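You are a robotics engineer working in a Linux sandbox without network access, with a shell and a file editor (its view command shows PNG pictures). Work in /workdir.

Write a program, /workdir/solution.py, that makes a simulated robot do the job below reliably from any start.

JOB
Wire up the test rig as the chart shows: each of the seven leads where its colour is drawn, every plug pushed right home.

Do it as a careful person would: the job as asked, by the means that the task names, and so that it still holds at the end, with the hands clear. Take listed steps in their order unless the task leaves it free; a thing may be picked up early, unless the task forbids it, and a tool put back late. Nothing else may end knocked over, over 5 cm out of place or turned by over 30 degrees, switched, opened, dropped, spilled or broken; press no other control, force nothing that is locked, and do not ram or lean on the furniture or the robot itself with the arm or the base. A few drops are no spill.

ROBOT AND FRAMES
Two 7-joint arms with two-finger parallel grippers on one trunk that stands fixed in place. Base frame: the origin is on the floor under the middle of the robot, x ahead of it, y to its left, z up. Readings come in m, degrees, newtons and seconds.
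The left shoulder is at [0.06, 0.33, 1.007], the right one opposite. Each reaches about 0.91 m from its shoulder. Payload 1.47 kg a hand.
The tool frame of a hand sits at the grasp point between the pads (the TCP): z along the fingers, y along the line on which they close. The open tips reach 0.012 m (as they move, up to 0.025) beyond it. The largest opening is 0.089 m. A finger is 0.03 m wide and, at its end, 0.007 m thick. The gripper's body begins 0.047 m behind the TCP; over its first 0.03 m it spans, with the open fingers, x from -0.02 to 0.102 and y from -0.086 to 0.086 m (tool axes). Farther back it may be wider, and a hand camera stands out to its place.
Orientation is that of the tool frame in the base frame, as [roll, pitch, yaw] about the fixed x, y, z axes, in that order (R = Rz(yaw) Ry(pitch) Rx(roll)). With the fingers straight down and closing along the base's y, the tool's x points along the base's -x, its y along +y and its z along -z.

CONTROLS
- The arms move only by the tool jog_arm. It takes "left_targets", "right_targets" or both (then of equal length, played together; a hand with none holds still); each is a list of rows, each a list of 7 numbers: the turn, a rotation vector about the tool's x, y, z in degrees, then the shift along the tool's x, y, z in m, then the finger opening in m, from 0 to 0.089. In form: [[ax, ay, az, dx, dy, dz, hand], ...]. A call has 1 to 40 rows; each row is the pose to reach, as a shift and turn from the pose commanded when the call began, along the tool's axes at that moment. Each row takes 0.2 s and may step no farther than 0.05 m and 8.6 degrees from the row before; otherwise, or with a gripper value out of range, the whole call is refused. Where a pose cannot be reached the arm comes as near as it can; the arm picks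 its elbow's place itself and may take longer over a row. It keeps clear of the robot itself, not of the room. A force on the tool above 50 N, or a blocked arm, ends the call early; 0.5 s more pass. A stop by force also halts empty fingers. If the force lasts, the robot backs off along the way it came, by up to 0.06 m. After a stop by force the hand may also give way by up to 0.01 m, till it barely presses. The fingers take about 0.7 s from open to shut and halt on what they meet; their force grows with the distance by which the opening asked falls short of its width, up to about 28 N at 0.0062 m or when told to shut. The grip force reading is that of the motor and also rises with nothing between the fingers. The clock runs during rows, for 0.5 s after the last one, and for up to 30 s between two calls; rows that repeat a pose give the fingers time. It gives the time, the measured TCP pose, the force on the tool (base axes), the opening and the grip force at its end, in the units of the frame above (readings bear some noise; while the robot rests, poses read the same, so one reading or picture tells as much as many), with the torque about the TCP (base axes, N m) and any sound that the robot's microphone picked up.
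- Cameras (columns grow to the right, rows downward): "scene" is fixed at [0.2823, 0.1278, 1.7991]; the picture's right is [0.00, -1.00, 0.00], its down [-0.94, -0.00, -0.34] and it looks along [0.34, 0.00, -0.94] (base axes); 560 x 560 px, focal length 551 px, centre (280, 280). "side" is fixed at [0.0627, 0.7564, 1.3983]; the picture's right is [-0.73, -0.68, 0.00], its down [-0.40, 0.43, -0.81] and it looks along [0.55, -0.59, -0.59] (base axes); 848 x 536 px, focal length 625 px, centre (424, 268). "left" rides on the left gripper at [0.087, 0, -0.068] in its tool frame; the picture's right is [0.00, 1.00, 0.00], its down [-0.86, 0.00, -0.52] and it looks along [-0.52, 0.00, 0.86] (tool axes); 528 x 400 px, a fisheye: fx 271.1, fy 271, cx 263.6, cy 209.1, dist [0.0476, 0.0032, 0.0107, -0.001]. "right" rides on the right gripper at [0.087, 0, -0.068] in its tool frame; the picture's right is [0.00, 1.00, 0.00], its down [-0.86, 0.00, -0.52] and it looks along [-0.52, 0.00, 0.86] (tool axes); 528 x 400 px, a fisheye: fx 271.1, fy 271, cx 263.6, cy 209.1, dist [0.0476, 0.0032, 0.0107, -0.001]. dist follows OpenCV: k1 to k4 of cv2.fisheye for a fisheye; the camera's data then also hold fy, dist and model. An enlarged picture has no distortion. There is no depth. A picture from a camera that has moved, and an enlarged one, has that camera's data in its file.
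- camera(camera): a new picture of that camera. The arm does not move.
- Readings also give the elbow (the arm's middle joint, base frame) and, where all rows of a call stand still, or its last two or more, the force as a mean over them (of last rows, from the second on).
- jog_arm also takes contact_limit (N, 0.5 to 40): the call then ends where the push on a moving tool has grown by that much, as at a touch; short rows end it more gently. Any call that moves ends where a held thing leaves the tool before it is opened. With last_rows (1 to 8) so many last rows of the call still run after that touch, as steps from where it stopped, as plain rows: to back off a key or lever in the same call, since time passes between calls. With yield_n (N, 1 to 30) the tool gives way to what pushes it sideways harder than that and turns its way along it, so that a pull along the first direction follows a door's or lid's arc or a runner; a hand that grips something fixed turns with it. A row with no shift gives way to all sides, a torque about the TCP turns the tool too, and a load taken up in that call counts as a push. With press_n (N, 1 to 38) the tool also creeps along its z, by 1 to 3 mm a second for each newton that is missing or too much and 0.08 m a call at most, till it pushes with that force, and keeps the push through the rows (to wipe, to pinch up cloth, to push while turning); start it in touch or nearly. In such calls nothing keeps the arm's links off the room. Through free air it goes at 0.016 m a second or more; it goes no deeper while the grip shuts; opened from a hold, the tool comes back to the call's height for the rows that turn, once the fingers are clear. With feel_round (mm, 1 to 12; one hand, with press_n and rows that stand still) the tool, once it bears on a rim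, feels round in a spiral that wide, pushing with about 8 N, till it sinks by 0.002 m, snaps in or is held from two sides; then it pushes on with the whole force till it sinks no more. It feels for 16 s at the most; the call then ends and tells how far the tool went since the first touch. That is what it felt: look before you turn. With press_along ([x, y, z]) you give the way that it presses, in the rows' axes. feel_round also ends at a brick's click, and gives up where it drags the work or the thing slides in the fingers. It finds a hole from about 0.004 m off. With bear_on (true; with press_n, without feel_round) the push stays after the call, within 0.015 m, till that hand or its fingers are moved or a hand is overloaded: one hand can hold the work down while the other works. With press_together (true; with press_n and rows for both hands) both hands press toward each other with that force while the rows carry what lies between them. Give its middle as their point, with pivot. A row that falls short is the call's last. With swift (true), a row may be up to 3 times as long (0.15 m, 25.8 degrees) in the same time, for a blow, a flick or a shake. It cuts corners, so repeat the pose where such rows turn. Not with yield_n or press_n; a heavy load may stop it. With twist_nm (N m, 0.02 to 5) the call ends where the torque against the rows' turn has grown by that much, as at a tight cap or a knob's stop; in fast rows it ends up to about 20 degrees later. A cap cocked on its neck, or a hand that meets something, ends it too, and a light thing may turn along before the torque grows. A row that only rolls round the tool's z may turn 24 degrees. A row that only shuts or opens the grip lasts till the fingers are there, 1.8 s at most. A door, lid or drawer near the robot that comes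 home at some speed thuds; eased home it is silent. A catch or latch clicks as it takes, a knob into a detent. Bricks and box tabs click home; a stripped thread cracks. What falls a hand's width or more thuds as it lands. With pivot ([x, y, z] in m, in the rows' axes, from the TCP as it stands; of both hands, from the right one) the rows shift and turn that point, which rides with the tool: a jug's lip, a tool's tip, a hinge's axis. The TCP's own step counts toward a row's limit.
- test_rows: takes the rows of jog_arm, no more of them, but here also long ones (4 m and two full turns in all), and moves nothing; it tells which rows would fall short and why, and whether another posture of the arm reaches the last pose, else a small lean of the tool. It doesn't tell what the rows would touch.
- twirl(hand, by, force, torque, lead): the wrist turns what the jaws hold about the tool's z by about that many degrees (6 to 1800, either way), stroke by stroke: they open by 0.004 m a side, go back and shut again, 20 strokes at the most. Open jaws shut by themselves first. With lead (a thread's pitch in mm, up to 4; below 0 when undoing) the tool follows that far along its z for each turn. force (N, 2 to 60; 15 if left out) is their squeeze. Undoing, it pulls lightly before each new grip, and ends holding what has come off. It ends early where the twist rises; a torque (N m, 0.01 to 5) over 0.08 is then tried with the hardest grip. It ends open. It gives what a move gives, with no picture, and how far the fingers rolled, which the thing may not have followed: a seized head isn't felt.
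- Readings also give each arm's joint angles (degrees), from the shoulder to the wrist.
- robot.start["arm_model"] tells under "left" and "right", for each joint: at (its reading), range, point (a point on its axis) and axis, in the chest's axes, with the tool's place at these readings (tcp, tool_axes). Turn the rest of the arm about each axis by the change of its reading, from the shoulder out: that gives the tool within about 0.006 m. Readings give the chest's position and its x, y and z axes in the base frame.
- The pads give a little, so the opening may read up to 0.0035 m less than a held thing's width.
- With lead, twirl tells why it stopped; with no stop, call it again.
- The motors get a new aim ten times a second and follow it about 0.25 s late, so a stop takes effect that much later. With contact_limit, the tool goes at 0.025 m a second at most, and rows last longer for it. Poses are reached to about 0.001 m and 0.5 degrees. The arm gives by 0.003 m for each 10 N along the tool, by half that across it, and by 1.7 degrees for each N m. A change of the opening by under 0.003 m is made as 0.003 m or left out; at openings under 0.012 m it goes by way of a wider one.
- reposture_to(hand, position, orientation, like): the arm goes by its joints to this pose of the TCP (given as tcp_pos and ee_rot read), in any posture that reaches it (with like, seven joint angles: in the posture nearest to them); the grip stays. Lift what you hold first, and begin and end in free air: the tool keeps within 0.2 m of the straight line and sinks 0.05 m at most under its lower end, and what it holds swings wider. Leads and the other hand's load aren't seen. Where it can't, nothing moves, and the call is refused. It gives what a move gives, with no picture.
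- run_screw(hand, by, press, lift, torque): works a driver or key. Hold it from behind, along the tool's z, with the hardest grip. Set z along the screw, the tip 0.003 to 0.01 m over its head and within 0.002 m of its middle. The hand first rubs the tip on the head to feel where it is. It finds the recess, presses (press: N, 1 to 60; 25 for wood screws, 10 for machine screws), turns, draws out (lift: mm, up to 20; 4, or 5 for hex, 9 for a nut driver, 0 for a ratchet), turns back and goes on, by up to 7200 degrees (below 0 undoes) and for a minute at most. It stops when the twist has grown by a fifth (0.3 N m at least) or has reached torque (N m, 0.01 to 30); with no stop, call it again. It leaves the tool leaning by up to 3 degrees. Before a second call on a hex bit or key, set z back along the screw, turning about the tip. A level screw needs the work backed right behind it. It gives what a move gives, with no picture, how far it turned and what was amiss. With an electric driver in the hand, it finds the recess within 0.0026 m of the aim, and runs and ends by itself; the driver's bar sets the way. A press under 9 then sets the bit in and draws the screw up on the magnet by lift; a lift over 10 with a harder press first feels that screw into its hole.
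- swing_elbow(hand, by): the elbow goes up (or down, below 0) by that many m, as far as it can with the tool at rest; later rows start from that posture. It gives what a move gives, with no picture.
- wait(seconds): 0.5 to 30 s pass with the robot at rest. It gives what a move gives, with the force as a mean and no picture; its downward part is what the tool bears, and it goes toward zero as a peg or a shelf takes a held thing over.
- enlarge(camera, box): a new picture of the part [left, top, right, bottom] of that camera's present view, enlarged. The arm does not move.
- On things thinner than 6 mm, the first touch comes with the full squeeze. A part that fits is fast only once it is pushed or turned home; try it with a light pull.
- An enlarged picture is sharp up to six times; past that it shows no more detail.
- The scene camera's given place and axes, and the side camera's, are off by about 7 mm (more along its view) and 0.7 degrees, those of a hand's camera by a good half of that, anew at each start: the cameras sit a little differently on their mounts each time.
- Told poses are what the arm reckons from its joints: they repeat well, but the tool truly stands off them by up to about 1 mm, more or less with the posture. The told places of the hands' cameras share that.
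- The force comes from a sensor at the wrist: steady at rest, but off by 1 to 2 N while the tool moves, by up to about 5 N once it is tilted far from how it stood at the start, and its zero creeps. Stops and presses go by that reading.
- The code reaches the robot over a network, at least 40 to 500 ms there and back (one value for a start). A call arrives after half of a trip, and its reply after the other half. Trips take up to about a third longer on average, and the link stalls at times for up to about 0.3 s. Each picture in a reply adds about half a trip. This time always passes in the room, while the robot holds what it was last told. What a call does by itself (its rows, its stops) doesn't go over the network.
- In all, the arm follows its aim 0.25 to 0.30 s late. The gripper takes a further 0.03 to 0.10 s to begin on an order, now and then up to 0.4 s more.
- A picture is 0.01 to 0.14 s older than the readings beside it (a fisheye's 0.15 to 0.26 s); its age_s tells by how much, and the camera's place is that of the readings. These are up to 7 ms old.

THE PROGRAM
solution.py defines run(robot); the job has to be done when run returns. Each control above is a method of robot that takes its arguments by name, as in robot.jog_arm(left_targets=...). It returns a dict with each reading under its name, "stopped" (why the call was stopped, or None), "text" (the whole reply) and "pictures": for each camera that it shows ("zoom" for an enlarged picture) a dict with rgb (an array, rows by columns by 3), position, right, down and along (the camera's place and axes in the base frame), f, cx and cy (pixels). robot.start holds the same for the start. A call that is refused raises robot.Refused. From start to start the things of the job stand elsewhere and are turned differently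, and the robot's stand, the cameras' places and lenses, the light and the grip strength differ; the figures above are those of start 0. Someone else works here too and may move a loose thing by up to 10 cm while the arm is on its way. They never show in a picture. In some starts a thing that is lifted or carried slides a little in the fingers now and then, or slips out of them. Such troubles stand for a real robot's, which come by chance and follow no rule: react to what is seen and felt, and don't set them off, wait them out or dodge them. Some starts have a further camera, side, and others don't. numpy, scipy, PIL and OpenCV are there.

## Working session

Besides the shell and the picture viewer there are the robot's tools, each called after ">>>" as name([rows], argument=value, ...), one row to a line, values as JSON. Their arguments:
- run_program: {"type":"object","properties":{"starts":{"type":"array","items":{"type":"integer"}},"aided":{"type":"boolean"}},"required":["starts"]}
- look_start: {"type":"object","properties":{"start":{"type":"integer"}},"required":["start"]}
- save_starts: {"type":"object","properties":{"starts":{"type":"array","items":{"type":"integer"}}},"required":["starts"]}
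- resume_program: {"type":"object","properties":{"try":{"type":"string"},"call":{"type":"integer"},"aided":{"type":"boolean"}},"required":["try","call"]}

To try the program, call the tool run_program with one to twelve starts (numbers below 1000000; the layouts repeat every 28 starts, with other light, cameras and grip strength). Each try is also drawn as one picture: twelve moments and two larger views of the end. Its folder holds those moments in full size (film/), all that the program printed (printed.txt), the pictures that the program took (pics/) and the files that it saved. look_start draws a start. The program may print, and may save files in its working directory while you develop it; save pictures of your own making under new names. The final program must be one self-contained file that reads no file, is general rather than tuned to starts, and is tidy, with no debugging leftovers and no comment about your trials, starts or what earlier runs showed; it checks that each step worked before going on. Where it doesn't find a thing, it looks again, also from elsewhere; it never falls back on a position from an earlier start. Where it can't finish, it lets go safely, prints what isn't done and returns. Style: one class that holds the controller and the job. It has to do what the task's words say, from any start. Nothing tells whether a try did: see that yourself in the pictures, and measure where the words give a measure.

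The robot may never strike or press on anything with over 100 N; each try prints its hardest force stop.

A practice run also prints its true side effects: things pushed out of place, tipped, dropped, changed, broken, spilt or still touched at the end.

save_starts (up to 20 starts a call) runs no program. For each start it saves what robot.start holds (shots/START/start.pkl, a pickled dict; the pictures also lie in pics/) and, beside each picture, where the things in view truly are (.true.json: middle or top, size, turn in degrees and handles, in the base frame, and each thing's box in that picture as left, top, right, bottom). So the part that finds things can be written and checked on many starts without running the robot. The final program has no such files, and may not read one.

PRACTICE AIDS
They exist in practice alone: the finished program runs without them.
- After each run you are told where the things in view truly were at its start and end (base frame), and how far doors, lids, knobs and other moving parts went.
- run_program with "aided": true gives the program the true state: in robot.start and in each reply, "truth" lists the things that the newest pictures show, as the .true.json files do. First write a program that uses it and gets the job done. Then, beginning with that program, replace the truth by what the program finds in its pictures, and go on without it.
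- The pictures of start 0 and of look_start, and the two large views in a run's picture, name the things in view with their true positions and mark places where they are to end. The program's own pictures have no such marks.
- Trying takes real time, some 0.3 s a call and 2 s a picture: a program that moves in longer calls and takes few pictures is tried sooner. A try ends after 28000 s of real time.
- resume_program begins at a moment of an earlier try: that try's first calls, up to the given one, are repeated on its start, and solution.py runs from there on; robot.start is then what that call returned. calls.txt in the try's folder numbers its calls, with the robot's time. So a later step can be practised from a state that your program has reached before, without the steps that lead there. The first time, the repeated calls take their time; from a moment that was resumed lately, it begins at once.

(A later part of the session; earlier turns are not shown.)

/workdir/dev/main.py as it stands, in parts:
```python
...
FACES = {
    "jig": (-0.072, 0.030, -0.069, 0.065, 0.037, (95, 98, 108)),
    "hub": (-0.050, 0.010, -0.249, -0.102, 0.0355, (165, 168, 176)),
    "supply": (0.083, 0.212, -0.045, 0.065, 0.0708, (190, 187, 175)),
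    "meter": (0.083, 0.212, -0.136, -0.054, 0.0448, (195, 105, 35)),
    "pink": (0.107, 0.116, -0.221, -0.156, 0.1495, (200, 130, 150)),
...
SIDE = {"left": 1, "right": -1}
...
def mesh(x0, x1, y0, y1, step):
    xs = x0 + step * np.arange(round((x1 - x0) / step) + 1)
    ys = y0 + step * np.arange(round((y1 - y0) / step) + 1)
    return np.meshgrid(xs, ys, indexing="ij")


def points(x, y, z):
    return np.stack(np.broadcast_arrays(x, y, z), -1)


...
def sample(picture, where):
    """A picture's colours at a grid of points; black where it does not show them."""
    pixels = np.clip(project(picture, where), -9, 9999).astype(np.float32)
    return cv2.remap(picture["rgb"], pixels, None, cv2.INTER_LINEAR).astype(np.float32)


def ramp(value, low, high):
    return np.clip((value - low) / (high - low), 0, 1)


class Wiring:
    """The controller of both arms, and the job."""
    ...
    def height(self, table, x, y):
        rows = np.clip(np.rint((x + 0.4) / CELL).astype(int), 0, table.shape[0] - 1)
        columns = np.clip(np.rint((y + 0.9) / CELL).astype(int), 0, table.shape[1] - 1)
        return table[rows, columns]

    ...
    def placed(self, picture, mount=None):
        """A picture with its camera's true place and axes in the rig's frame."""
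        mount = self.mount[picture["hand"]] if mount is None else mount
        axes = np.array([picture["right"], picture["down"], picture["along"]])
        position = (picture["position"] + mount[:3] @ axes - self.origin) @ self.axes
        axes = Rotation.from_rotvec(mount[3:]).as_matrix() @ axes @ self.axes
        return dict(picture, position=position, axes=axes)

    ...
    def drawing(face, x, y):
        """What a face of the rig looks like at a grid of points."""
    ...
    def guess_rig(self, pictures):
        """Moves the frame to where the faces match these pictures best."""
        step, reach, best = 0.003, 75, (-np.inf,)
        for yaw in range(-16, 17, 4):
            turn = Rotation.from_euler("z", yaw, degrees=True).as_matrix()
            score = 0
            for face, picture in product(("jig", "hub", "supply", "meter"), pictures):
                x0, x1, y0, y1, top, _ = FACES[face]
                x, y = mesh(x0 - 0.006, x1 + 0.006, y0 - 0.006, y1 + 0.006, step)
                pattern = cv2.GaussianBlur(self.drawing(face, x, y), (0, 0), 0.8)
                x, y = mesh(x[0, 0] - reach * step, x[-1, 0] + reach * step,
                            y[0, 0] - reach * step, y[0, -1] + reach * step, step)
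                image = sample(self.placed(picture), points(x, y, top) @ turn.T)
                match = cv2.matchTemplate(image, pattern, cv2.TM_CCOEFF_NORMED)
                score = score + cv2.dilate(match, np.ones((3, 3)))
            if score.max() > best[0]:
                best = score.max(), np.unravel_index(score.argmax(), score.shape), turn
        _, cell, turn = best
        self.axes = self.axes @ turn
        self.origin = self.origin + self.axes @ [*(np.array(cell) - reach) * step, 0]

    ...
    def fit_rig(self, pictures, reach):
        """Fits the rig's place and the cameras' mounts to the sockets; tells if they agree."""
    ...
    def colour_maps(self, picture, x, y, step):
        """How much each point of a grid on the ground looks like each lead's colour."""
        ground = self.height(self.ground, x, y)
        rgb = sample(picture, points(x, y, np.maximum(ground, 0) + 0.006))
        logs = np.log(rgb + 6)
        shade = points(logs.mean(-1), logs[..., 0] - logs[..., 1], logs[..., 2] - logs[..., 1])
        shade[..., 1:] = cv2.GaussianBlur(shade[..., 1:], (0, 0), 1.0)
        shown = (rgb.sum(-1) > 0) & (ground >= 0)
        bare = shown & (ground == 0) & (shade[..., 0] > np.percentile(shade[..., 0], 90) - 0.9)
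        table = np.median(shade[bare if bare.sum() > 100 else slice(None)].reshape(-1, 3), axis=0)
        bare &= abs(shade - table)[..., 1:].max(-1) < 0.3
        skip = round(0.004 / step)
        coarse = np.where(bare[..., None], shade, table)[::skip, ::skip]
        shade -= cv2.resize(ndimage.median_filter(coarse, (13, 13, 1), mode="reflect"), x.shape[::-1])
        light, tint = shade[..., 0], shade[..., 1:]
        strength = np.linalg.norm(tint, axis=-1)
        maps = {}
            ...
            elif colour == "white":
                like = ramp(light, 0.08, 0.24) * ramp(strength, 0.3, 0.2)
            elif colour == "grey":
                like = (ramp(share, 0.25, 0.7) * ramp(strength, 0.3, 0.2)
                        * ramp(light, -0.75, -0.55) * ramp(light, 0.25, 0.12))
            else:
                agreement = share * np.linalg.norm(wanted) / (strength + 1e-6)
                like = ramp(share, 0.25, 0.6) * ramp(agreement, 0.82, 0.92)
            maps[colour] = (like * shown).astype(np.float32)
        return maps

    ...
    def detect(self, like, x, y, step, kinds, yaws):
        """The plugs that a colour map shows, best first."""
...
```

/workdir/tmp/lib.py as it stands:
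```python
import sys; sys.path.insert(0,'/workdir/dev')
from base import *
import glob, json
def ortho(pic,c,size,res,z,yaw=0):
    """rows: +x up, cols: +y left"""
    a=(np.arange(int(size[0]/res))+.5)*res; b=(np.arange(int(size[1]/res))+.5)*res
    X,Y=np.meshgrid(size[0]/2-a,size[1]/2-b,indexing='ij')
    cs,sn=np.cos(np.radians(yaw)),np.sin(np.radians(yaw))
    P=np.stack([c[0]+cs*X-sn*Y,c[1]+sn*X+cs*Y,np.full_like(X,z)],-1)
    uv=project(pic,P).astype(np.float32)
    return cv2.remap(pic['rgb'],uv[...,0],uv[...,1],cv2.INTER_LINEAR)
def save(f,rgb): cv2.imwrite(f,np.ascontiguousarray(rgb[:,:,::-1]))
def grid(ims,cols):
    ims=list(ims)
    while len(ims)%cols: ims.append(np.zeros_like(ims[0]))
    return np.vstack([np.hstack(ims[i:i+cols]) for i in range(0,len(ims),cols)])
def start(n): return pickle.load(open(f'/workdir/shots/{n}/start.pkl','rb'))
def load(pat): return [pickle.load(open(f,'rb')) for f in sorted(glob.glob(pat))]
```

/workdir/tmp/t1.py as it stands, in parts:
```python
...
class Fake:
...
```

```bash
            put = np.array([*place + spin.apply(grip[:3] - plug["place"]), grip[3] + turn, *grip[4:]])
            slant = self.slant_pose(place, yaw, kind)
            if (self.in_reach(hand, put) and self.clearance(raised(put, 0.002), outline, table) > 0
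                    and self.clearance(raised(slant, 0.002), outline, table) > 0):
                caged = abs(put[3] - yaw) < 1 and grip[5] == 0
                plans.append((cost + more + (not caged), grip, put, slant if caged else None, yaw))
        plans.sort(key=lambda plan: plan[0])
        above = raised(self.socket_pose(socket), 0.05)
        for _, grip, put, slant, yaw in plans[:6] + plans[6::12]:
            way = [raised(grip, 0.06), grip, raised(grip, 0.04), raised(put, 0.04), put]
            if slant is not None:
                way += [slant, *self.route(slant, above, 0.02)]
            if self.can_follow(hand, way):
                return grip, put, slant, yaw
        raise RuntimeError(f"the {plug['colour']} plug cannot be reached")

    def take(self, hand, pose, kind):
        """Comes down over a plug and shuts the fingers on it; returns the pose of the grip."""
        width = PLUGS[kind][0]
        self.travel(hand, raised(pose, 0.022), width + 0.01, margin=0.03)
        return self.pinch(hand, pose)

    def pinch(self, hand, pose):
        met = self.touch_down(hand, pose)
        if met > 0.006:
            raise RuntimeError("something lies under the fingers")
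        pose = raised(pose, met + 0.0008)
        self.move(hand, pose)
        if self.fingers(hand, 0) < 0.0025:
            raise RuntimeError("the fingers shut on nothing")
        return pose

    def grip_plug(self, hand, colour, kinds, socket, anchor):
        """Ends with the plug for a socket gripped at a slant; first moves it if it lies badly."""
        kind = SOCKETS[socket][3]
        width = PLUGS[kind][0]
        above = raised(self.socket_pose(socket), 0.05)
        for _ in range(4):
            plug = self.find_plug(hand, colour, kinds, kind)
            side = SIDE[hand]
            slant = self.slant_pose(plug["place"], side * ((side * plug["yaw"] + 70) % 360 - 70), kind)
            if (plug["place"][2] == 0 and plug["score"] > 0.8 and self.in_reach(hand, slant)
                    and self.clutter(plug["close"], plug["place"], slant[3], kind, colour, 1) < 0.02
                    and self.clearance(raised(slant, 0.002), self.outline(width + 0.01),
                                       self.obstacles()) > 0
                    and self.can_follow(hand, [raised(slant, 0.06), slant,
                                               *self.route(slant, above, 0.02)])):
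                self.take(hand, slant, kind)
            else:
                grip, put, slant, yaw = self.plan_shift(hand, plug, socket, anchor)
                held = self.take(hand, grip, kind)
                lead_in = put - [*0.03 * heading(yaw)[0], 0, 0, 0]
                self.go(hand, *self.route(held, raised(lead_in, 0.02), width, 0.025),
                        raised(put, 0.01), step=0.03)
                self.touch_down(hand, put)
                put = raised(put, self.pose(hand)[2] - put[2] + 0.001)
                self.move(hand, put)
                self.fingers(hand, width + 0.005)
                if slant is None:
                    self.fingers(hand, width + 0.012)
                    self.go(hand, raised(put, 0.05))
                    continue
                upright = [np.array([*put[:2], 0.0015, put[3], 0, 0])] if put[4] > 0 else []
                self.go(hand, *upright, raised(slant, 0.002))
                self.pinch(hand, slant)
            if abs(self.state[hand + "_finger_gap"] - width) < 0.0018:
                return
            self.fingers(hand, width + 0.012)
            self.go(hand, raised(self.pose(hand), 0.05))
        raise RuntimeError(f"the {colour} plug could not be gripped")

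    # ---------------------------------------------------------------- plugging in

    def push_in(self, hand, socket):
        """Carries the gripped plug to its socket and pushes it home."""
        width, _, _, tip, _, _ = PLUGS[SOCKETS[socket][3]]
        mouth = self.socket_pose(socket)
        self.go(hand, *self.route(self.pose(hand), raised(mouth, 0.02), width, 0.075), step=0.03)
        self.go(hand, raised(mouth, 0.004), step=0.01)
        down = attitude(self.pose(hand)).T @ -UP
        reply = self.call("jog_arm", **{hand + "_targets": [[0, 0, 0, 0, 0, 0, 0]] * 3},
                          press_n=20, press_along=down.tolist(), feel_round=4)
        if "snap" not in reply["text"]:
            raise RuntimeError(f"the plug did not go into {socket}")
        self.filled.add(socket)
        self.fingers(hand, width + 0.007)
        pose = self.pose(hand)
        away = pose - [*0.035 * attitude(pose)[:, 2], 0, 0, 0]
        self.go(hand, away, away + [*0.03 * heading(pose[3])[0] + 0.06 * UP, 0, 0, 0], step=0.02)

    def put_back(self, hand):
        """Lays whatever the hand holds on the table beside the rig, and lets go."""
        pose = self.pose(hand)
        if self.gap[hand] == 0 and self.state[hand + "_finger_gap"] > 0.002 and pose[2] > 0.02:
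            side = SIDE[hand]
            put = np.array([-0.06, -0.095 + 0.23 * side, 0, 45 * side, -45, 0])
            self.move(hand, *self.route(pose, raised(put, 0.03), 0.02), step=0.03)
            self.touch_down(hand, put)
        self.fingers(hand, max(self.state[hand + "_finger_gap"], 0.015) + 0.01)
        self.move(hand, raised(self.pose(hand), 0.06))

    def connect(self, hand, colour, sockets, socket):
        kinds = sorted({SOCKETS[name][3] for name in sockets if name not in self.filled})
        anchor = next((name for name in sockets if name in self.filled), None)
        for _ in range(3):
            try:
                self.grip_plug(hand, colour, kinds, socket, anchor)
                self.push_in(hand, socket)
                return
            except (RuntimeError, self.robot.Refused) as trouble:
                print(f"{colour} to {socket}: {trouble}")
                if socket in self.filled:
                    return
                self.put_back(hand)

    def run(self):
        self.survey()
        for hand in SIDE:
            for colour, owner, sockets in LEADS:
                for socket in sockets:
                    if owner == hand:
                        self.connect(hand, colour, sockets, socket)
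            self.travel(hand, self.rest_pose(hand))
        missing = [name for name in SOCKETS if name not in self.filled]
        print("Not plugged in: " + ", ".join(missing) if missing else "All leads are plugged in.")


def run(robot):
    Wiring(robot).run()
E
cat > dev/dbg.py <<'E'


import time as _time, pickle as _pickle, traceback as _tb
class Dbg(Wiring):
    def __init__(s, robot):
        s.f=open('log.txt','w'); s.n=0; s.k=0; s.t0=_time.time(); s.tag='survey'
        super().__init__(robot)
    def log(s,*a):
        with np.printoptions(precision=4,suppress=True,linewidth=200): print(*a,file=s.f,flush=True)
    def call(s,name,**kw):
        import inspect
        who=[f.function for f in inspect.stack(0)[1:6] if f.function not in('move','go','call','travel')][:2]
        try: r=super().call(name,**kw)
        except Exception as e: s.log('  REFUSED',name,who,e); raise
        s.n+=1
        h=kw.get('hand') or kw.get('camera') or ('left' if 'left_targets' in kw else 'right')
        if name in('camera','enlarge') or h not in SIDE:
            s.truth=r.get('truth'); return r
        p=s.pose(h)
        extra=[l for l in r['text'].split('\n') if not l.startswith(('clock','left_','right_','chest','left joints','right joints'))]
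        s.log(f"  {s.n} t={r.get('clock')} {'<'.join(who)} {h[0]} [{p[0]*1e3:.1f} {p[1]*1e3:.1f} {p[2]*1e3:.1f} | {p[3]:.1f} {p[4]:.1f} {p[5]:.1f}] F={s.state[h+'_wrist_force']} gap={s.state[h+'_finger_gap']*1e3:.1f} q={[round(x) for x in s.state[h+'_joint angles']]}",*[e[:150] for e in extra])
        return r
    def can_follow(s,hand,way):
        ok=super().can_follow(hand,way); s.n+=1
        if not ok: s.log('  cannot follow',way[-1])
        return ok
    def photograph(s,hand,about=None,radius=None,tag=None):
        import inspect
        p=super().photograph(hand,about,radius); s.k+=1
        tag=tag or inspect.stack(0)[1].function
        d={k:v for k,v in p.items() if k!='rgb'}
        d.update(origin=s.origin,rig_axes=s.axes,mount=s.mount[hand],pose=s.pose(hand),gap=s.state[hand+'_finger_gap'],about=about,job=s.tag,filled=set(s.filled),truth=getattr(s,'truth',None),png=cv2.imencode('.png',p['rgb'])[1])
        _pickle.dump(d,open(f'p{s.k:03d}_{tag}.pkl','wb')); s.log(f'  pic {s.k} {tag}')
        return p
    def survey(s):
        super().survey(); s.log('RIG',s.origin,np.degrees(np.arctan2(s.axes[1,0],s.axes[0,0])),s.mount)
    def detect(s,like,x,y,step,kinds,yaws):
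        r=super().detect(like,x,y,step,kinds,yaws)
        s.log('  detect',[((p['place']*1e3).round(1).tolist(),p['yaw'],p['kind'],round(float(p['score']),2)) for p in r]); return r
    def plan_shift(s,*a):
        r=super().plan_shift(*a); s.log('  plan',*r); return r
    def connect(s,hand,colour,sockets,socket):
        s.tag=(colour,socket); s.log('==',colour,socket,'call',s.n,'real',round(_time.time()-s.t0))
        _pickle.dump({k:v for k,v in s.__dict__.items() if k in('origin','axes','mount','gap','yaw','filled','joints','n','sockets','lens','memory')},open(f'state_{s.n:04d}.pkl','wb'))
        super().connect(hand,colour,sockets,socket)
    def go(s,hand,*way,**kw):
        import inspect
        who=inspect.stack(0)[1].function
        if who=='push_in' and kw.get('step') in(0.03,0.01):
            p=s.pose(hand); s.photograph(hand,p[:3]+attitude(p)@[0.017,0,0.016],0.045,tag='held' if kw['step']==0.03 else 'hover')
        super().go(hand,*way,**kw)
def run(robot):
    w=Dbg(robot)
    try: w.run()
    except Exception: w.log(_tb.format_exc()); print(_tb.format_exc()[-600:])
    w.log('END real',round(_time.time()-w.t0))
E
cat > tmp/t1.py <<'E'
import sys; sys.path.insert(0,'/workdir/dev'); sys.path.insert(0,'/workdir/tmp')
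import pickle,time,glob,json,numpy as np,cv2
import main as W
from lib import save,grid,start,load
class Fake:
    def __init__(s,n): s.start=start(n)
    class Refused(Exception): pass
if __name__=='__main__':
    for n in range(28):
        w=W.Wiring(Fake(n)); t=time.time()
        first=[dict(w.lens[h],hand=h) for h in W.SIDE]
        w.guess_rig(first); o=w.origin.copy()
        ok=[w.fit_rig(first,r) for r in(0.014,0.006)]
        print(n,o.round(3),w.origin.round(3),ok,round(time.time()-t,1),[len(w.free_stages(h,'A')) for h in W.SIDE],round(time.time()-t,1))
E
python3 tmp/t1.py
```

```text
0 [0.565 0.178 0.75 ] [0.567 0.182 0.75 ] [False, False] 1.2 [904, 758] 2.7
1 [0.511 0.223 0.75 ] [0.514 0.221 0.75 ] [False, False] 1.3 [1055, 945] 3.2
2 [0.616 0.184 0.75 ] [0.616 0.186 0.75 ] [False, False] 1.2 [687, 612] 2.6
3 [0.463 0.079 0.75 ] [0.465 0.08  0.75 ] [False, False] 1.3 [1251, 1055] 3.5
4 [0.463 0.175 0.75 ] [0.464 0.182 0.75 ] [False, False] 1.3 [1198, 1084] 3.2
5 [0.568 0.079 0.75 ] [0.566 0.082 0.75 ] [False, False] 1.3 [1045, 741] 3.1
6 [0.613 0.232 0.75 ] [0.616 0.233 0.75 ] [False, False] 1.3 [608, 610] 2.9
7 [0.46  0.229 0.75 ] [0.46  0.229 0.75 ] [False, False] 1.3 [1152, 1065] 3.0
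8 [0.463 0.184 0.75 ] [0.461 0.184 0.75 ] [False, False] 1.2 [1197, 1088] 3.0
9 [0.514 0.133 0.75 ] [0.516 0.132 0.75 ] [False, False] 1.3 [1201, 937] 3.0
10 [0.565 0.082 0.75 ] [0.563 0.085 0.75 ] [False, False] 1.3 [1067, 745] 3.2
11 [0.565 0.232 0.75 ] [0.567 0.231 0.75 ] [False, False] 1.4 [798, 744] 2.9
12 [0.619 0.133 0.75 ] [0.622 0.132 0.75 ] [False, False] 1.2 [723, 610] 2.5
13 [0.565 0.079 0.75 ] [0.564 0.081 0.75 ] [False, False] 1.3 [1049, 748] 3.2
14 [0.511 0.181 0.75 ] [0.518 0.182 0.75 ] [False, False] 1.3 [1125, 937] 3.3
15 [0.517 0.034 0.75 ] [0.52  0.033 0.75 ] [False, False] 1.2 [1258, 854] 2.8
16 [0.463 0.031 0.75 ] [0.467 0.03  0.75 ] [False, False] 1.2 [1248, 988] 3.0
17 [0.488 0.272 0.75 ] [0.488 0.272 0.75 ] [False, False] 1.2 [794, 986] 2.7
18 [0.562 0.184 0.75 ] [0.563 0.183 0.75 ] [False, False] 1.2 [926, 763] 2.7
19 [0.565 0.13  0.75 ] [0.568 0.127 0.75 ] [False, False] 1.3 [984, 753] 2.7
20 [0.466 0.181 0.75 ] [0.468 0.183 0.75 ] [False, False] 1.0 [1193, 1070] 2.4
21 [0.565 0.079 0.75 ] [0.565 0.08  0.75 ] [False, False] 1.3 [1054, 739] 2.7
22 [0.508 0.028 0.75 ] [0.509 0.031 0.75 ] [False, False] 1.3 [1265, 883] 2.9
23 [0.517 0.127 0.75 ] [0.517 0.131 0.75 ] [False, False] 1.1 [1202, 928] 2.3
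24 [0.466 0.181 0.75 ] [0.469 0.181 0.75 ] [False, False] 1.1 [1195, 1069] 3.1
25 [0.568 0.136 0.75 ] [0.571 0.135 0.75 ] [False, False] 1.2 [949, 755] 2.6
26 [0.511 0.181 0.75 ] [0.514 0.183 0.75 ] [False, False] 1.1 [1138, 948] 2.6
27 [0.616 0.184 0.75 ] [0.618 0.184 0.75 ] [False, False] 0.9 [688, 607] 2.2
```

```bash
cd /workdir; cat > tmp/t2.py <<'E'
from t1 import *
from main import *
def feat(rgb,wl):
    logs=np.log(rgb+6); return points(wl*logs.mean(-1), logs[..., 0] - logs[..., 1], logs[..., 2] - logs[..., 1]).astype(np.float32)
def guess(self,pictures,wl,m,board):
    step, reach = 0.003, 75; score=0
    for face, picture in product(("jig", "hub", "supply", "meter")+board, pictures):
        if face=='board':
            x0,x1,y0,y1,top=-0.082, 0.218, -0.260, 0.070, 0.02
            x, y = mesh(x0 - 0.03, x1 + 0.03, y0 - 0.03, y1 + 0.03, step)
            pat=np.full(x.shape+(3,),(160,152,132),np.float32); pat[(x>x0)&(x<x1)&(y>y0)&(y<y1)]=(140,105,60)
            for a0,a1,b0,b1,_,c in FACES.values(): pat[(x>a0)&(x<a1)&(y>b0)&(y<b1)]=c
        else:
            x0, x1, y0, y1, top, _ = FACES[face]
            x, y = mesh(x0 - m, x1 + m, y0 - m, y1 + m, step); pat=self.drawing(face, x, y)
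        pattern = cv2.GaussianBlur(feat(pat,wl), (0, 0), 0.8)
        x, y = mesh(x[0, 0] - reach * step, x[-1, 0] + reach * step,y[0, 0] - reach * step, y[0, -1] + reach * step, step)
        image = feat(sample(self.placed(picture), points(x, y, top)),wl)
        match = cv2.matchTemplate(image, pattern, cv2.TM_CCOEFF_NORMED)
        score = score + cv2.dilate(match, np.ones((3, 3)))/len(pictures)/(4+len(board))
    c=np.unravel_index(score.argmax(),score.shape); a=score.max()
    s2=score.copy(); s2[max(c[0]-8,0):c[0]+9,max(c[1]-8,0):c[1]+9]=0
    return self.origin[:2]+(np.array(c)-reach)*step,a,s2.max()
rigs=pickle.load(open('tmp/rigs.pkl','rb'))
ws=[Wiring(Fake(n)) for n in range(28)]
for wl,m,board in((1,0.006,()),(0.3,0.006,()),(0.3,0.012,()),(0.1,0.012,()),(0.3,0.012,('board',)),(0.15,0.009,('board',))):
    R=[]
    for n,w in enumerate(ws):
        true=(np.round((rigs[n][:2]-[0.016,0.032])/0.05)*0.05+[0.016,0.032])
        p,a,b=guess(w,[dict(w.lens[h],hand=h) for h in SIDE],wl,m,board); R.append((np.abs(p-true).max(),a,a-b))
    R=np.array(R); print(wl,m,board,'err',np.sort(R[:,0])[-3:].round(3),'score',R[:,1].min().round(2),'margin',np.sort(R[:,2])[:3].round(2),np.median(R[:,2]).round(2))
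E
python3 tmp/t2.py
```

```text
1 0.006 () err [0.008 0.125 0.137] score 0.16 margin [0.   0.01 0.01] 0.06
0.3 0.006 () err [0.006 0.007 0.01 ] score 0.19 margin [0.03 0.03 0.03] 0.09
0.3 0.012 () err [0.008 0.009 0.01 ] score 0.23 margin [0.04 0.06 0.06] 0.12
0.1 0.012 () err [0.01 0.01 0.01] score 0.27 margin [0.04 0.06 0.07] 0.13
0.3 0.012 ('board',) err [0.009 0.01  0.01 ] score 0.24 margin [0.05 0.06 0.06] 0.12
0.15 0.009 ('board',) err [0.008 0.01  0.01 ] score 0.28 margin [0.05 0.07 0.07] 0.13
```

```bash
cd /workdir; python3 - <<'E'
s=open('dev/main.py').read()
s=s.replace('''def ramp(value, low, high):''','''def shades(rgb):
    """Brightness, red over green and blue over green, as logarithms."""
    logs = np.log(rgb + 6)
    return points(logs.mean(-1), logs[..., 0] - logs[..., 1], logs[..., 2] - logs[..., 1])


def ramp(value, low, high):''')
s=s.replace('''        logs = np.log(rgb + 6)
        shade = points(logs.mean(-1), logs[..., 0] - logs[..., 1], logs[..., 2] - logs[..., 1])
''','''        shade = shades(rgb)
''')
s=s.replace('''        step, reach, best = 0.003, 75, (-np.inf,)
''','''        step, reach, best = 0.003, 75, (-np.inf,)
        weights = np.float32([0.12, 1, 1])
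''')
s=s.replace('''mesh(x0 - 0.006, x1 + 0.006, y0 - 0.006, y1 + 0.006, step)
                pattern = cv2.GaussianBlur(self.drawing(face, x, y), (0, 0), 0.8)''','''mesh(x0 - 0.012, x1 + 0.012, y0 - 0.012, y1 + 0.012, step)
                pattern = cv2.GaussianBlur(shades(self.drawing(face, x, y)) * weights, (0, 0), 0.8)''')
s=s.replace('''image = sample(self.placed(picture), points(x, y, top) @ turn.T)
''','''image = shades(sample(self.placed(picture), points(x, y, top) @ turn.T)) * weights
''')
open('dev/main.py','w').write(s)
E
cat > tmp/t3.py <<'E'
from t1 import *
from main import *
rigs=pickle.load(open('tmp/rigs.pkl','rb'))
e=[]
for n in range(28):
    w=Wiring(Fake(n)); w.guess_rig([dict(w.lens[h],hand=h) for h in SIDE])
    true=(np.round((rigs[n][:2]-[0.016,0.032])/0.05)*0.05+[0.016,0.032]); e.append((round(np.abs(w.origin[:2]-true).max(),3),round(np.degrees(w.axes[1,0]))))
print(np.array(e).T)
for n in(1,2,3,4):
    w=Wiring(Fake(n)); w.guess_rig([dict(w.lens[h],hand=h) for h in SIDE])
    pics=[dict(p,hand='left' if p['tag'][0]=='l' else 'right') for p in load(f'runs/010_start{n}/*z.pkl') if p['tag'][-2]!='0']
    print([w.fit_rig(pics,r) for r in(0.014,0.006,0.003)],w.origin,w.mount)
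    for f,h,cols in(('001_left0f','left',('black','red','yellow','grey')),('008_right0f','right',('white','blue','green'))):
        p=w.placed(dict(load(f'runs/010_start{n}/{f}.pkl')[0],hand=h)); c=-0.095+0.32*SIDE[h]
        x,y=mesh(-0.16,0.28,c-0.25,c+0.25,0.001); maps=w.colour_maps(p,x,y,0.001)
        for col in cols:
            t=time.time(); r=w.detect(maps[col],x,y,0.001,{'grey':['barrel']}.get(col,['banana'] if h=='left' else ['A','C']),range(0,360,10))
            print('  ',col,[((p['place']*1e3).round().astype(int).tolist(),p['yaw'],p['kind'][0],round(float(p['score']),2)) for p in r],round(time.time()-t,1))
E
python3 tmp/t3.py
```

```text
[[0.004 0.008 0.009 0.003 0.01  0.003 0.006 0.007 0.003 0.002 0.004 0.003 0.003 0.004 0.005 0.002 0.004 0.01  0.004 0.005 0.003 0.003 0.005 0.005 0.004 0.001
  0.005 0.006]
 [0.    0.    0.    0.    0.    0.    0.    0.    0.    0.    0.    0.    0.    0.    0.    0.    0.    0.    0.    0.    0.    0.    0.    0.    0.    0.
  0.    0.   ]]
[np.True_, np.True_, np.True_] [0.5158 0.2359 0.7501] {'left': array([ 0.0001,  0.0021, -0.0059,  0.0059,  0.0056, -0.    ]), 'right': array([ 0.0047,  0.0016, -0.001 , -0.0043, -0.0061, -0.0019])}
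   black [([-29, 124, 0], 20, 'b', 1.05), ([-20, 91, 0], 20, 'b', 1.01), ([160, 21, 90], 270, 'b', 0.95), ([265, 400, 0], 180, 'b', 0.78), ([256, -10, 0], 90, 'b', 0.78)] 0.7
   red [([47, 195, 0], 10, 'b', 1.04), ([40, 228, 0], 10, 'b', 1.03), ([72, 198, 0], 180, 'b', 0.53), ([65, 231, 0], 180, 'b', 0.49)] 0.7
   yellow [([-66, 229, 0], 10, 'b', 1.04), ([-61, 195, 0], 10, 'b', 1.01), ([-36, 198, 0], 180, 'b', 0.48), ([-41, 232, 0], 180, 'b', 0.47)] 0.7
   grey [([-68, -11, 37], 90, 'b', 0.99), ([65, 337, 0], 10, 'b', 0.86), ([-59, 59, 37], 0, 'b', 0.85), ([57, 370, 0], 10, 'b', 0.84), ([-68, 41, 37], 270, 'b', 0.78)] 0.7
   white [([-42, -287, 0], 0, 'A', 0.94), ([-49, -321, 0], 0, 'C', 0.91), ([-37, -243, 36], 350, 'C', 0.61), ([-4, -243, 36], 190, 'C', 0.6), ([-39, -178, 36], 270, 'A', 0.59)] 1.4
   blue [([-19, -367, 0], 0, 'A', 0.95), ([-22, -401, 0], 0, 'C', 0.94)] 1.4
   green [([-49, -468, 0], 330, 'A', 0.93), ([-68, -496, 0], 330, 'C', 0.88)] 1.4
[np.True_, np.True_, np.True_] [0.6173 0.1828 0.7506] {'left': array([-0.0007,  0.0001,  0.0041, -0.0039,  0.0045, -0.0047]), 'right': array([-0.0037,  0.0012, -0.0015, -0.0012,  0.001 ,  0.0006])}
   black [([34, 100, 0], 20, 'b', 0.94), ([274, -10, 0], 90, 'b', 0.78), ([189, 41, 71], 270, 'b', 0.78), ([256, -10, 0], 90, 'b', 0.77), ([208, 400, 0], 210, 'b', 0.76)] 0.7
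   red [([-74, 152, 0], 0, 'b', 1.01), ([-71, 186, 0], 0, 'b', 1.01), ([-48, 152, 0], 180, 'b', 0.57), ([-46, 184, 0], 170, 'b', 0.57), ([33, 139, 0], 170, 'b', 0.54)] 0.7
   yellow [([3, 231, 0], 350, 'b', 0.92), ([11, 264, 0], 350, 'b', 0.9), ([28, 226, 0], 170, 'b', 0.51), ([36, 260, 0], 170, 'b', 0.5)] 0.7
   grey [([36, 20, 12], 90, 'b', 1.07), ([36, 45, 12], 270, 'b', 0.97), ([8, 350, 0], 10, 'b', 0.97), ([17, 317, 0], 10, 'b', 0.95), ([-57, 59, 37], 0, 'b', 0.92)] 0.7
   white [([-42, -236, 36], 90, 'A', 0.89), ([-42, -178, 36], 270, 'A', 0.88), ([10, -277, 0], 160, 'A', 0.87), ([-4, -309, 0], 340, 'C', 0.84), ([-5, -218, 36], 80, 'A', 0.64)] 1.3
   blue [([-83, -324, 0], 30, 'C', 0.97), ([-97, -293, 0], 30, 'A', 0.96)] 1.4
   green [([57, -466, 0], 10, 'A', 0.92), ([64, -499, 0], 10, 'C', 0.92)] 1.4
[np.True_, np.True_, np.True_] [0.4658 0.0827 0.7494] {'left': array([ 0.0024,  0.0057,  0.0007,  0.0017,  0.0033, -0.0013]), 'right': array([ 0.0023, -0.0003, -0.0052, -0.0006, -0.005 ,  0.0012])}
   black [([59, 124, 0], 20, 'b', 0.94), ([161, 9, 90], 90, 'b', 0.87), ([67, 92, 0], 10, 'b', 0.83), ([-50, 69, 12], 0, 'b', 0.83), ([8, 69, 12], 180, 'b', 0.82)] 0.7
   red [([39, 174, 0], 330, 'b', 1.0), ([57, 203, 0], 330, 'b', 1.0), ([79, 190, 0], 150, 'b', 0.49), ([61, 161, 0], 150, 'b', 0.47)] 0.8
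   yellow [([-42, 259, 0], 0, 'b', 0.95), ([-41, 293, 0], 0, 'b', 0.94), ([-16, 291, 0], 170, 'b', 0.48), ([-17, 259, 0], 180, 'b', 0.48)] 0.8
   grey [([-69, -12, 37], 90, 'b', 0.97), ([60, 344, 0], 30, 'b', 0.94), ([46, 375, 0], 30, 'b', 0.92), ([15, 59, 37], 180, 'b', 0.86), ([-61, 58, 37], 10, 'b', 0.85)] 0.8
   white [([12, -333, 0], 30, 'C', 0.97), ([-37, -243, 36], 0, 'C', 0.86), ([-6, -241, 36], 180, 'A', 0.82), ([-40, -178, 36], 270, 'A', 0.81), ([10, -295, 0], 190, 'C', 0.81)] 1.5
   blue [([-139, -288, 0], 20, 'A', 0.94), ([-87, -289, 0], 20, 'C', 0.92), ([-56, -282, 0], 180, 'C', 0.54)] 1.5
   green [([-41, -420, 0], 340, 'A', 1.02), ([-55, -450, 0], 340, 'C', 1.01)] 1.5
[np.True_, np.True_, np.True_] [0.4653 0.1815 0.7497] {'left': array([-0.0001, -0.0008,  0.0059,  0.0001, -0.0135,  0.0047]), 'right': array([-0.004 ,  0.002 , -0.0082,  0.0017, -0.0089,  0.0007])}
   black [([18, 143, 0], 350, 'b', 1.02), ([10, 109, 0], 350, 'b', 0.92), ([-50, 69, 12], 0, 'b', 0.79), ([265, -19, 0], 180, 'b', 0.78), ([265, 400, 0], 180, 'b', 0.78)] 0.8
   red [([-84, 130, 0], 10, 'b', 1.06), ([-80, 96, 0], 10, 'b', 1.05), ([67, 98, 0], 180, 'b', 0.54), ([-58, 132, 0], 180, 'b', 0.54), ([-55, 100, 0], 190, 'b', 0.54)] 0.8
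   yellow [([22, 238, 0], 340, 'b', 1.02), ([35, 269, 0], 340, 'b', 1.0), ([45, 227, 0], 150, 'b', 0.47), ([58, 259, 0], 150, 'b', 0.46)] 0.8
   grey [([-68, -12, 37], 90, 'b', 1.02), ([27, 324, 0], 340, 'b', 0.96), ([40, 357, 0], 330, 'b', 0.92), ([18, 58, 37], 180, 'b', 0.85), ([-59, 59, 37], 0, 'b', 0.84)] 0.8
   white [([-101, -285, 0], 10, 'C', 0.94), ([-124, -268, 0], 10, 'A', 0.94), ([185, -187, 150], 270, 'C', 0.69), ([186, -212, 150], 90, 'C', 0.62), ([-38, -243, 36], 0, 'C', 0.54)] 1.5
   blue [([-27, -365, 0], 350, 'A', 1.07), ([-32, -399, 0], 350, 'C', 1.04)] 1.5
   green [([49, -477, 0], 320, 'A', 1.03), ([27, -503, 0], 320, 'C', 1.02)] 1.5
```

```bash
cd /workdir; python3 - <<'E'
s=open('dev/main.py').read()
s=s.replace('''        shown = (rgb.sum(-1) > 0) & (ground >= 0)
''','''        shown = (rgb.sum(-1) > 0) & (ground >= 0) & (self.height(self.solid, x, y) < ground + 0.02)
        sight = picture["position"] - points(x, y, ground)
        for rise in np.arange(0.012, 0.16, 0.008):
            back = sight[..., :2] * rise / sight[..., 2:]
            shown &= self.height(self.ground, x + back[..., 0], y + back[..., 1]) < ground + rise + 0.002
''')
s=s.replace('''            maps[colour] = (like * shown).astype(np.float32)''','''            if colour in ("black", "white", "grey"):
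                like = like * (ground < 0.02)
            maps[colour] = (like * shown).astype(np.float32)''')
open('dev/main.py','w').write(s)
E
python3 tmp/t3.py | grep -E "black|grey|white"; cat dev/main.py dev/dbg.py > solution.py
```

```text
   black [([-30, 124, 0], 20, 'b', 1.06), ([-20, 91, 0], 20, 'b', 1.0), ([196, 391, 0], 270, 'b', 0.78), ([196, 311, 0], 90, 'b', 0.74), ([187, 72, 0], 180, 'b', 0.71)] 0.8
   grey [([65, 337, 0], 10, 'b', 0.86), ([57, 370, 0], 10, 'b', 0.84), ([90, 341, 0], 180, 'b', 0.54), ([82, 374, 0], 180, 'b', 0.49)] 0.7
   white [([-42, -287, 0], 0, 'A', 0.95), ([-49, -321, 0], 0, 'C', 0.91)] 1.5
   black [([34, 100, 0], 20, 'b', 0.94), ([187, 400, 0], 180, 'b', 0.79), ([20, 131, 0], 0, 'b', 0.75), ([72, -10, 12], 90, 'b', 0.74), ([50, -10, 12], 90, 'b', 0.74)] 0.8
   grey [([8, 350, 0], 10, 'b', 0.96), ([17, 317, 0], 10, 'b', 0.95), ([32, 358, 0], 200, 'b', 0.53), ([41, 325, 0], 200, 'b', 0.48)] 0.7
   white [([10, -277, 0], 160, 'A', 0.87), ([-4, -309, 0], 340, 'C', 0.83)] 1.5
   black [([59, 124, 0], 20, 'b', 0.94), ([67, 92, 0], 10, 'b', 0.83), ([187, 95, 0], 190, 'b', 0.76), ([187, 75, 0], 180, 'b', 0.76), ([39, -10, 12], 90, 'b', 0.67)] 0.8
   grey [([60, 344, 0], 30, 'b', 0.94), ([46, 375, 0], 30, 'b', 0.92), ([82, 356, 0], 210, 'b', 0.5)] 0.7
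   white [([12, -333, 0], 30, 'C', 0.96), ([10, -295, 0], 190, 'C', 0.81), ([-141, -266, 0], 100, 'C', 0.69), ([-142, -316, 0], 260, 'C', 0.57), ([-14, -307, 0], 30, 'A', 0.54)] 1.5
   black [([18, 143, 0], 350, 'b', 1.02), ([10, 109, 0], 350, 'b', 0.92), ([187, 73, 0], 180, 'b', 0.73), ([196, 375, 0], 90, 'b', 0.72), ([39, -10, 12], 90, 'b', 0.65)] 0.8
   grey [([27, 324, 0], 340, 'b', 0.96), ([40, 357, 0], 330, 'b', 0.92), ([51, 316, 0], 170, 'b', 0.46), ([61, 343, 0], 150, 'b', 0.46)] 0.8
   white [([-124, -268, 0], 10, 'A', 0.95), ([-101, -285, 0], 10, 'C', 0.94)] 1.5
```

>>> run_program(starts=[0,1,2,4], aided=true)

```text
start 0: the program ran to its end; ended at 125 s after 64 calls; force stops 0; side effects: none; picture: runs/012_start0/film.png
truly, at the start (base frame, m): black lead middle [0.658, 0.296, 0.753]; black plug middle [0.53, 0.311, 0.756], turned -89.0 degrees; black plug middle [0.531, 0.277, 0.756], turned -89.0 degrees; red lead middle [0.707, 0.357, 0.753]; red plug middle [0.59, 0.383, 0.756], turned -72.0 degrees; red plug middle [0.601, 0.351, 0.756], turned -72.0 degrees; yellow lead middle [0.596, 0.415, 0.753]; yellow plug middle [0.468, 0.393, 0.756], turned -73.0 degrees; yellow plug middle [0.478, 0.36, 0.756], turned -73.0 degrees; grey lead middle [0.625, 0.576, 0.753]; grey plug middle [0.506, 0.529, 0.756], turned -51.0 degrees; grey plug middle [0.527, 0.503, 0.756], turned -51.0 degrees; white lead middle [0.702, -0.17, 0.754]; white plug middle [0.592, -0.111, 0.754], turned -106.0 degrees; white plug middle [0.582, -0.139, 0.754], turned -111.0 degrees; blue lead middle [0.716, -0.179, 0.754]
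truly, at the end (base frame, m): black lead middle [0.68, 0.244, 0.8]; black plug middle [0.667, 0.193, 0.829], turned -90.0 degrees; black plug middle [0.521, 0.265, 0.756], turned -45.0 degrees; red lead middle [0.707, 0.357, 0.753]; red plug middle [0.59, 0.383, 0.756], turned -72.0 degrees; red plug middle [0.601, 0.351, 0.756], turned -71.0 degrees; yellow lead middle [0.596, 0.415, 0.753]; yellow plug middle [0.468, 0.393, 0.756], turned -73.0 degrees; yellow plug middle [0.478, 0.36, 0.756], turned -73.0 degrees; grey lead middle [0.625, 0.576, 0.753]; grey plug middle [0.506, 0.529, 0.756], turned -51.0 degrees; grey plug middle [0.527, 0.503, 0.756], turned -51.0 degrees; white lead middle [0.702, -0.17, 0.754]; white plug middle [0.592, -0.111, 0.754], turned -106.0 degrees; white plug middle [0.582, -0.139, 0.754], turned -111.0 degrees; blue lead middle [0.716, -0.179, 0.754]
black to jig -: the black plug cannot be reached
    self.call("jog_arm", **{hand + "_targets": [[0, 0, 0, 0, 0, 0, gap]] * 2})
    ~~~~~~~~~^^^^^^^^^^^^^^^^^^^^^^^^^^^^^^^^^^^^^^^^^^^^^^^^^^^^^^^^^^^^^^^^^
  File "solution.py", line 847, in call
    try: r=super().call(name,**kw)
           ~~~~~~~~~~~~^^^^^^^^^^^
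  File "solution.py", line 232, in call
    reply = getattr(self.robot, name)(**arguments)
           ~~~~~~~~~~~~^^
Refused: 0.0988 is not a number from 0 to 0.089

start 1: the program ran to its end; ended at 129 s after 79 calls; force stops 0; side effects: none; picture: runs/012_start1/film.png
truly, at the start (base frame, m): black lead middle [0.607, 0.377, 0.753]; black plug middle [0.479, 0.355, 0.756], turned -73.0 degrees; black plug middle [0.489, 0.323, 0.756], turned -73.0 degrees; red lead middle [0.678, 0.469, 0.754]; red plug middle [0.549, 0.458, 0.756], turned -79.0 degrees; red plug middle [0.556, 0.425, 0.756], turned -78.0 degrees; yellow lead middle [0.572, 0.465, 0.753]; yellow plug middle [0.443, 0.46, 0.756], turned -80.0 degrees; yellow plug middle [0.448, 0.427, 0.756], turned -80.0 degrees; grey lead middle [0.695, 0.613, 0.753]; grey plug middle [0.57, 0.6, 0.756], turned -76.0 degrees; grey plug middle [0.578, 0.567, 0.756], turned -76.0 degrees; white lead middle [0.594, -0.075, 0.752]; white plug middle [0.47, -0.055, 0.754], turned -91.0 degrees; white plug middle [0.469, -0.089, 0.754], turned -91.0 degrees; blue lead middle [0.616, -0.158, 0.752]
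truly, at the end (base frame, m): black lead middle [0.646, 0.292, 0.802]; black plug middle [0.617, 0.243, 0.829], turned -90.0 degrees; black plug middle [0.494, 0.313, 0.756], turned -26.0 degrees; red lead middle [0.678, 0.469, 0.754]; red plug middle [0.549, 0.458, 0.756], turned -79.0 degrees; red plug middle [0.556, 0.425, 0.756], turned -78.0 degrees; yellow lead middle [0.572, 0.465, 0.753]; yellow plug middle [0.443, 0.46, 0.756], turned -80.0 degrees; yellow plug middle [0.448, 0.427, 0.756], turned -80.0 degrees; grey lead middle [0.695, 0.613, 0.753]; grey plug middle [0.57, 0.6, 0.756], turned -76.0 degrees; grey plug middle [0.578, 0.567, 0.756], turned -76.0 degrees; white lead middle [0.594, -0.075, 0.752]; white plug middle [0.47, -0.055, 0.754], turned -91.0 degrees; white plug middle [0.469, -0.089, 0.754], turned -91.0 degrees; blue lead middle [0.616, -0.158, 0.752]
black to jig -: the black plug cannot be reached
    self.call("jog_arm", **{hand + "_targets": [[0, 0, 0, 0, 0, 0, gap]] * 2})
    ~~~~~~~~~^^^^^^^^^^^^^^^^^^^^^^^^^^^^^^^^^^^^^^^^^^^^^^^^^^^^^^^^^^^^^^^^^
  File "solution.py", line 847, in call
    try: r=super().call(name,**kw)
           ~~~~~~~~~~~~^^^^^^^^^^^
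  File "solution.py", line 232, in call
    reply = getattr(self.robot, name)(**arguments)
           ~~~~~~~~~~~~^^
Refused: 0.0988 is not a number from 0 to 0.089

start 2: the program ran to its end; ended at 621 s after 354 calls; force stops 0; side effects: none; picture: runs/012_start2/film.png
truly, at the start (base frame, m): black lead middle [0.762, 0.334, 0.754]; black plug middle [0.634, 0.315, 0.756], turned -74.0 degrees; black plug middle [0.644, 0.282, 0.756], turned -74.0 degrees; red lead middle [0.664, 0.348, 0.757]; red plug middle [0.538, 0.371, 0.756], turned -95.0 degrees; red plug middle [0.535, 0.337, 0.756], turned -95.0 degrees; yellow lead middle [0.741, 0.401, 0.753]; yellow plug middle [0.621, 0.45, 0.756], turned -104.0 degrees; yellow plug middle [0.613, 0.417, 0.756], turned -104.0 degrees; grey lead middle [0.745, 0.547, 0.753]; grey plug middle [0.62, 0.531, 0.756], turned -75.0 degrees; grey plug middle [0.629, 0.498, 0.756], turned -75.0 degrees; white lead middle [0.731, -0.154, 0.752]; white plug middle [0.622, -0.091, 0.754], turned -112.0 degrees; white plug middle [0.609, -0.123, 0.754], turned -112.0 degrees; blue lead middle [0.641, -0.09, 0.759]
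truly, at the end (base frame, m): black lead middle [0.647, 0.365, 0.757]; black plug middle [0.578, 0.289, 0.756], turned 97.0 degrees; black plug middle [0.569, 0.27, 0.757], turned -162.0 degrees; red lead middle [0.577, 0.273, 0.783]; red plug middle [0.544, 0.312, 0.758], turned 81.0 degrees; red plug middle [0.614, 0.315, 0.757], turned 70.0 degrees; yellow lead middle [0.741, 0.401, 0.753]; yellow plug middle [0.621, 0.45, 0.756], turned -105.0 degrees; yellow plug middle [0.613, 0.417, 0.756], turned -104.0 degrees; grey lead middle [0.745, 0.547, 0.753]; grey plug middle [0.62, 0.531, 0.756], turned -75.0 degrees; grey plug middle [0.629, 0.498, 0.756], turned -75.0 degrees; white lead middle [0.731, -0.154, 0.752]; white plug middle [0.622, -0.091, 0.754], turned -112.0 degrees; white plug middle [0.609, -0.123, 0.754], turned -112.0 degrees; blue lead middle [0.641, -0.09, 0.759]
black to supply -: the plug did not go into supply -
black to supply -: the plug did not go into supply -
black to supply -: something lies under the fingers
black to jig -: something lies under the fingers
black to jig -: something lies under the fingers
black to jig -: something lies under the fingers
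red to supply +: the plug did not go into supply +
red to supply +: the plug did not go into supply +
red to supply +: something lies under the fingers
red to meter A: something lies under the fingers
red to meter A: the plug did not go into meter A
red to meter A: the plug did not go into meter A
yellow to jig +: the yellow plug cannot be reached
    self.call("jog_arm", **{hand + "_targets": [[0, 0, 0, 0, 0, 0, gap]] * 2})
    ~~~~~~~~~^^^^^^^^^^^^^^^^^^^^^^^^^^^^^^^^^^^^^^^^^^^^^^^^^^^^^^^^^^^^^^^^^
  File "solution.py", line 847, in call
    try: r=super().call(name,**kw)
           ~~~~~~~~~~~~^^^^^^^^^^^
  File "solution.py", line 232, in call
    reply = getattr(self.robot, name)(**arguments)
           ~~~~~~~~~~~~^^
Refused: 0.0988 is not a number from 0 to 0.089

start 4: the program ran to its end; ended at 210 s after 106 calls; force stops 1, the hardest at 52 N; side effects: none; picture: runs/012_start4/film.png
truly, at the start (base frame, m): black lead middle [0.599, 0.291, 0.753]; black plug middle [0.477, 0.327, 0.756], turned -103.0 degrees; black plug middle [0.469, 0.294, 0.756], turned -103.0 degrees; red lead middle [0.502, 0.312, 0.755]; red plug middle [0.375, 0.312, 0.756], turned -84.0 degrees; red plug middle [0.378, 0.278, 0.756], turned -84.0 degrees; yellow lead middle [0.605, 0.389, 0.753]; yellow plug middle [0.493, 0.455, 0.756], turned -113.0 degrees; yellow plug middle [0.48, 0.423, 0.756], turned -113.0 degrees; grey lead middle [0.61, 0.474, 0.753]; grey plug middle [0.502, 0.539, 0.756], turned -113.0 degrees; grey plug middle [0.488, 0.507, 0.756], turned -113.0 degrees; white lead middle [0.475, -0.077, 0.759]; white plug middle [0.343, -0.087, 0.754], turned -76.0 degrees; white plug middle [0.367, -0.104, 0.754], turned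 -77.0 degrees; blue lead middle [0.558, -0.213, 0.752]
truly, at the end (base frame, m): black lead middle [0.516, 0.256, 0.802]; black plug middle [0.567, 0.193, 0.829], turned -90.0 degrees; black plug middle [0.426, 0.324, 0.773], turned 137.0 degrees; red lead middle [0.521, 0.288, 0.756]; red plug middle [0.402, 0.328, 0.756], turned -97.0 degrees; red plug middle [0.388, 0.275, 0.756], turned -96.0 degrees; yellow lead middle [0.605, 0.39, 0.753]; yellow plug middle [0.493, 0.455, 0.756], turned -113.0 degrees; yellow plug middle [0.48, 0.423, 0.756], turned -113.0 degrees; grey lead middle [0.61, 0.474, 0.753]; grey plug middle [0.502, 0.539, 0.756], turned -113.0 degrees; grey plug middle [0.488, 0.507, 0.756], turned -113.0 degrees; white lead middle [0.475, -0.077, 0.759]; white plug middle [0.343, -0.087, 0.754], turned -76.0 degrees; white plug middle [0.367, -0.104, 0.754], turned -77.0 degrees; blue lead middle [0.558, -0.213, 0.752]
black to jig -: the plug did not go into jig -
black to jig -: the black plug cannot be reached
    self.call("jog_arm", **{hand + "_targets": [[0, 0, 0, 0, 0, 0, gap]] * 2})
    ~~~~~~~~~^^^^^^^^^^^^^^^^^^^^^^^^^^^^^^^^^^^^^^^^^^^^^^^^^^^^^^^^^^^^^^^^^
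  File "solution.py", line 847, in call
    try: r=super().call(name,**kw)
           ~~~~~~~~~~~~^^^^^^^^^^^
  File "solution.py", line 232, in call
    reply = getattr(self.robot, name)(**arguments)
           ~~~~~~~~~~~~^^
Refused: 0.0988 is not a number from 0 to 0.089
```

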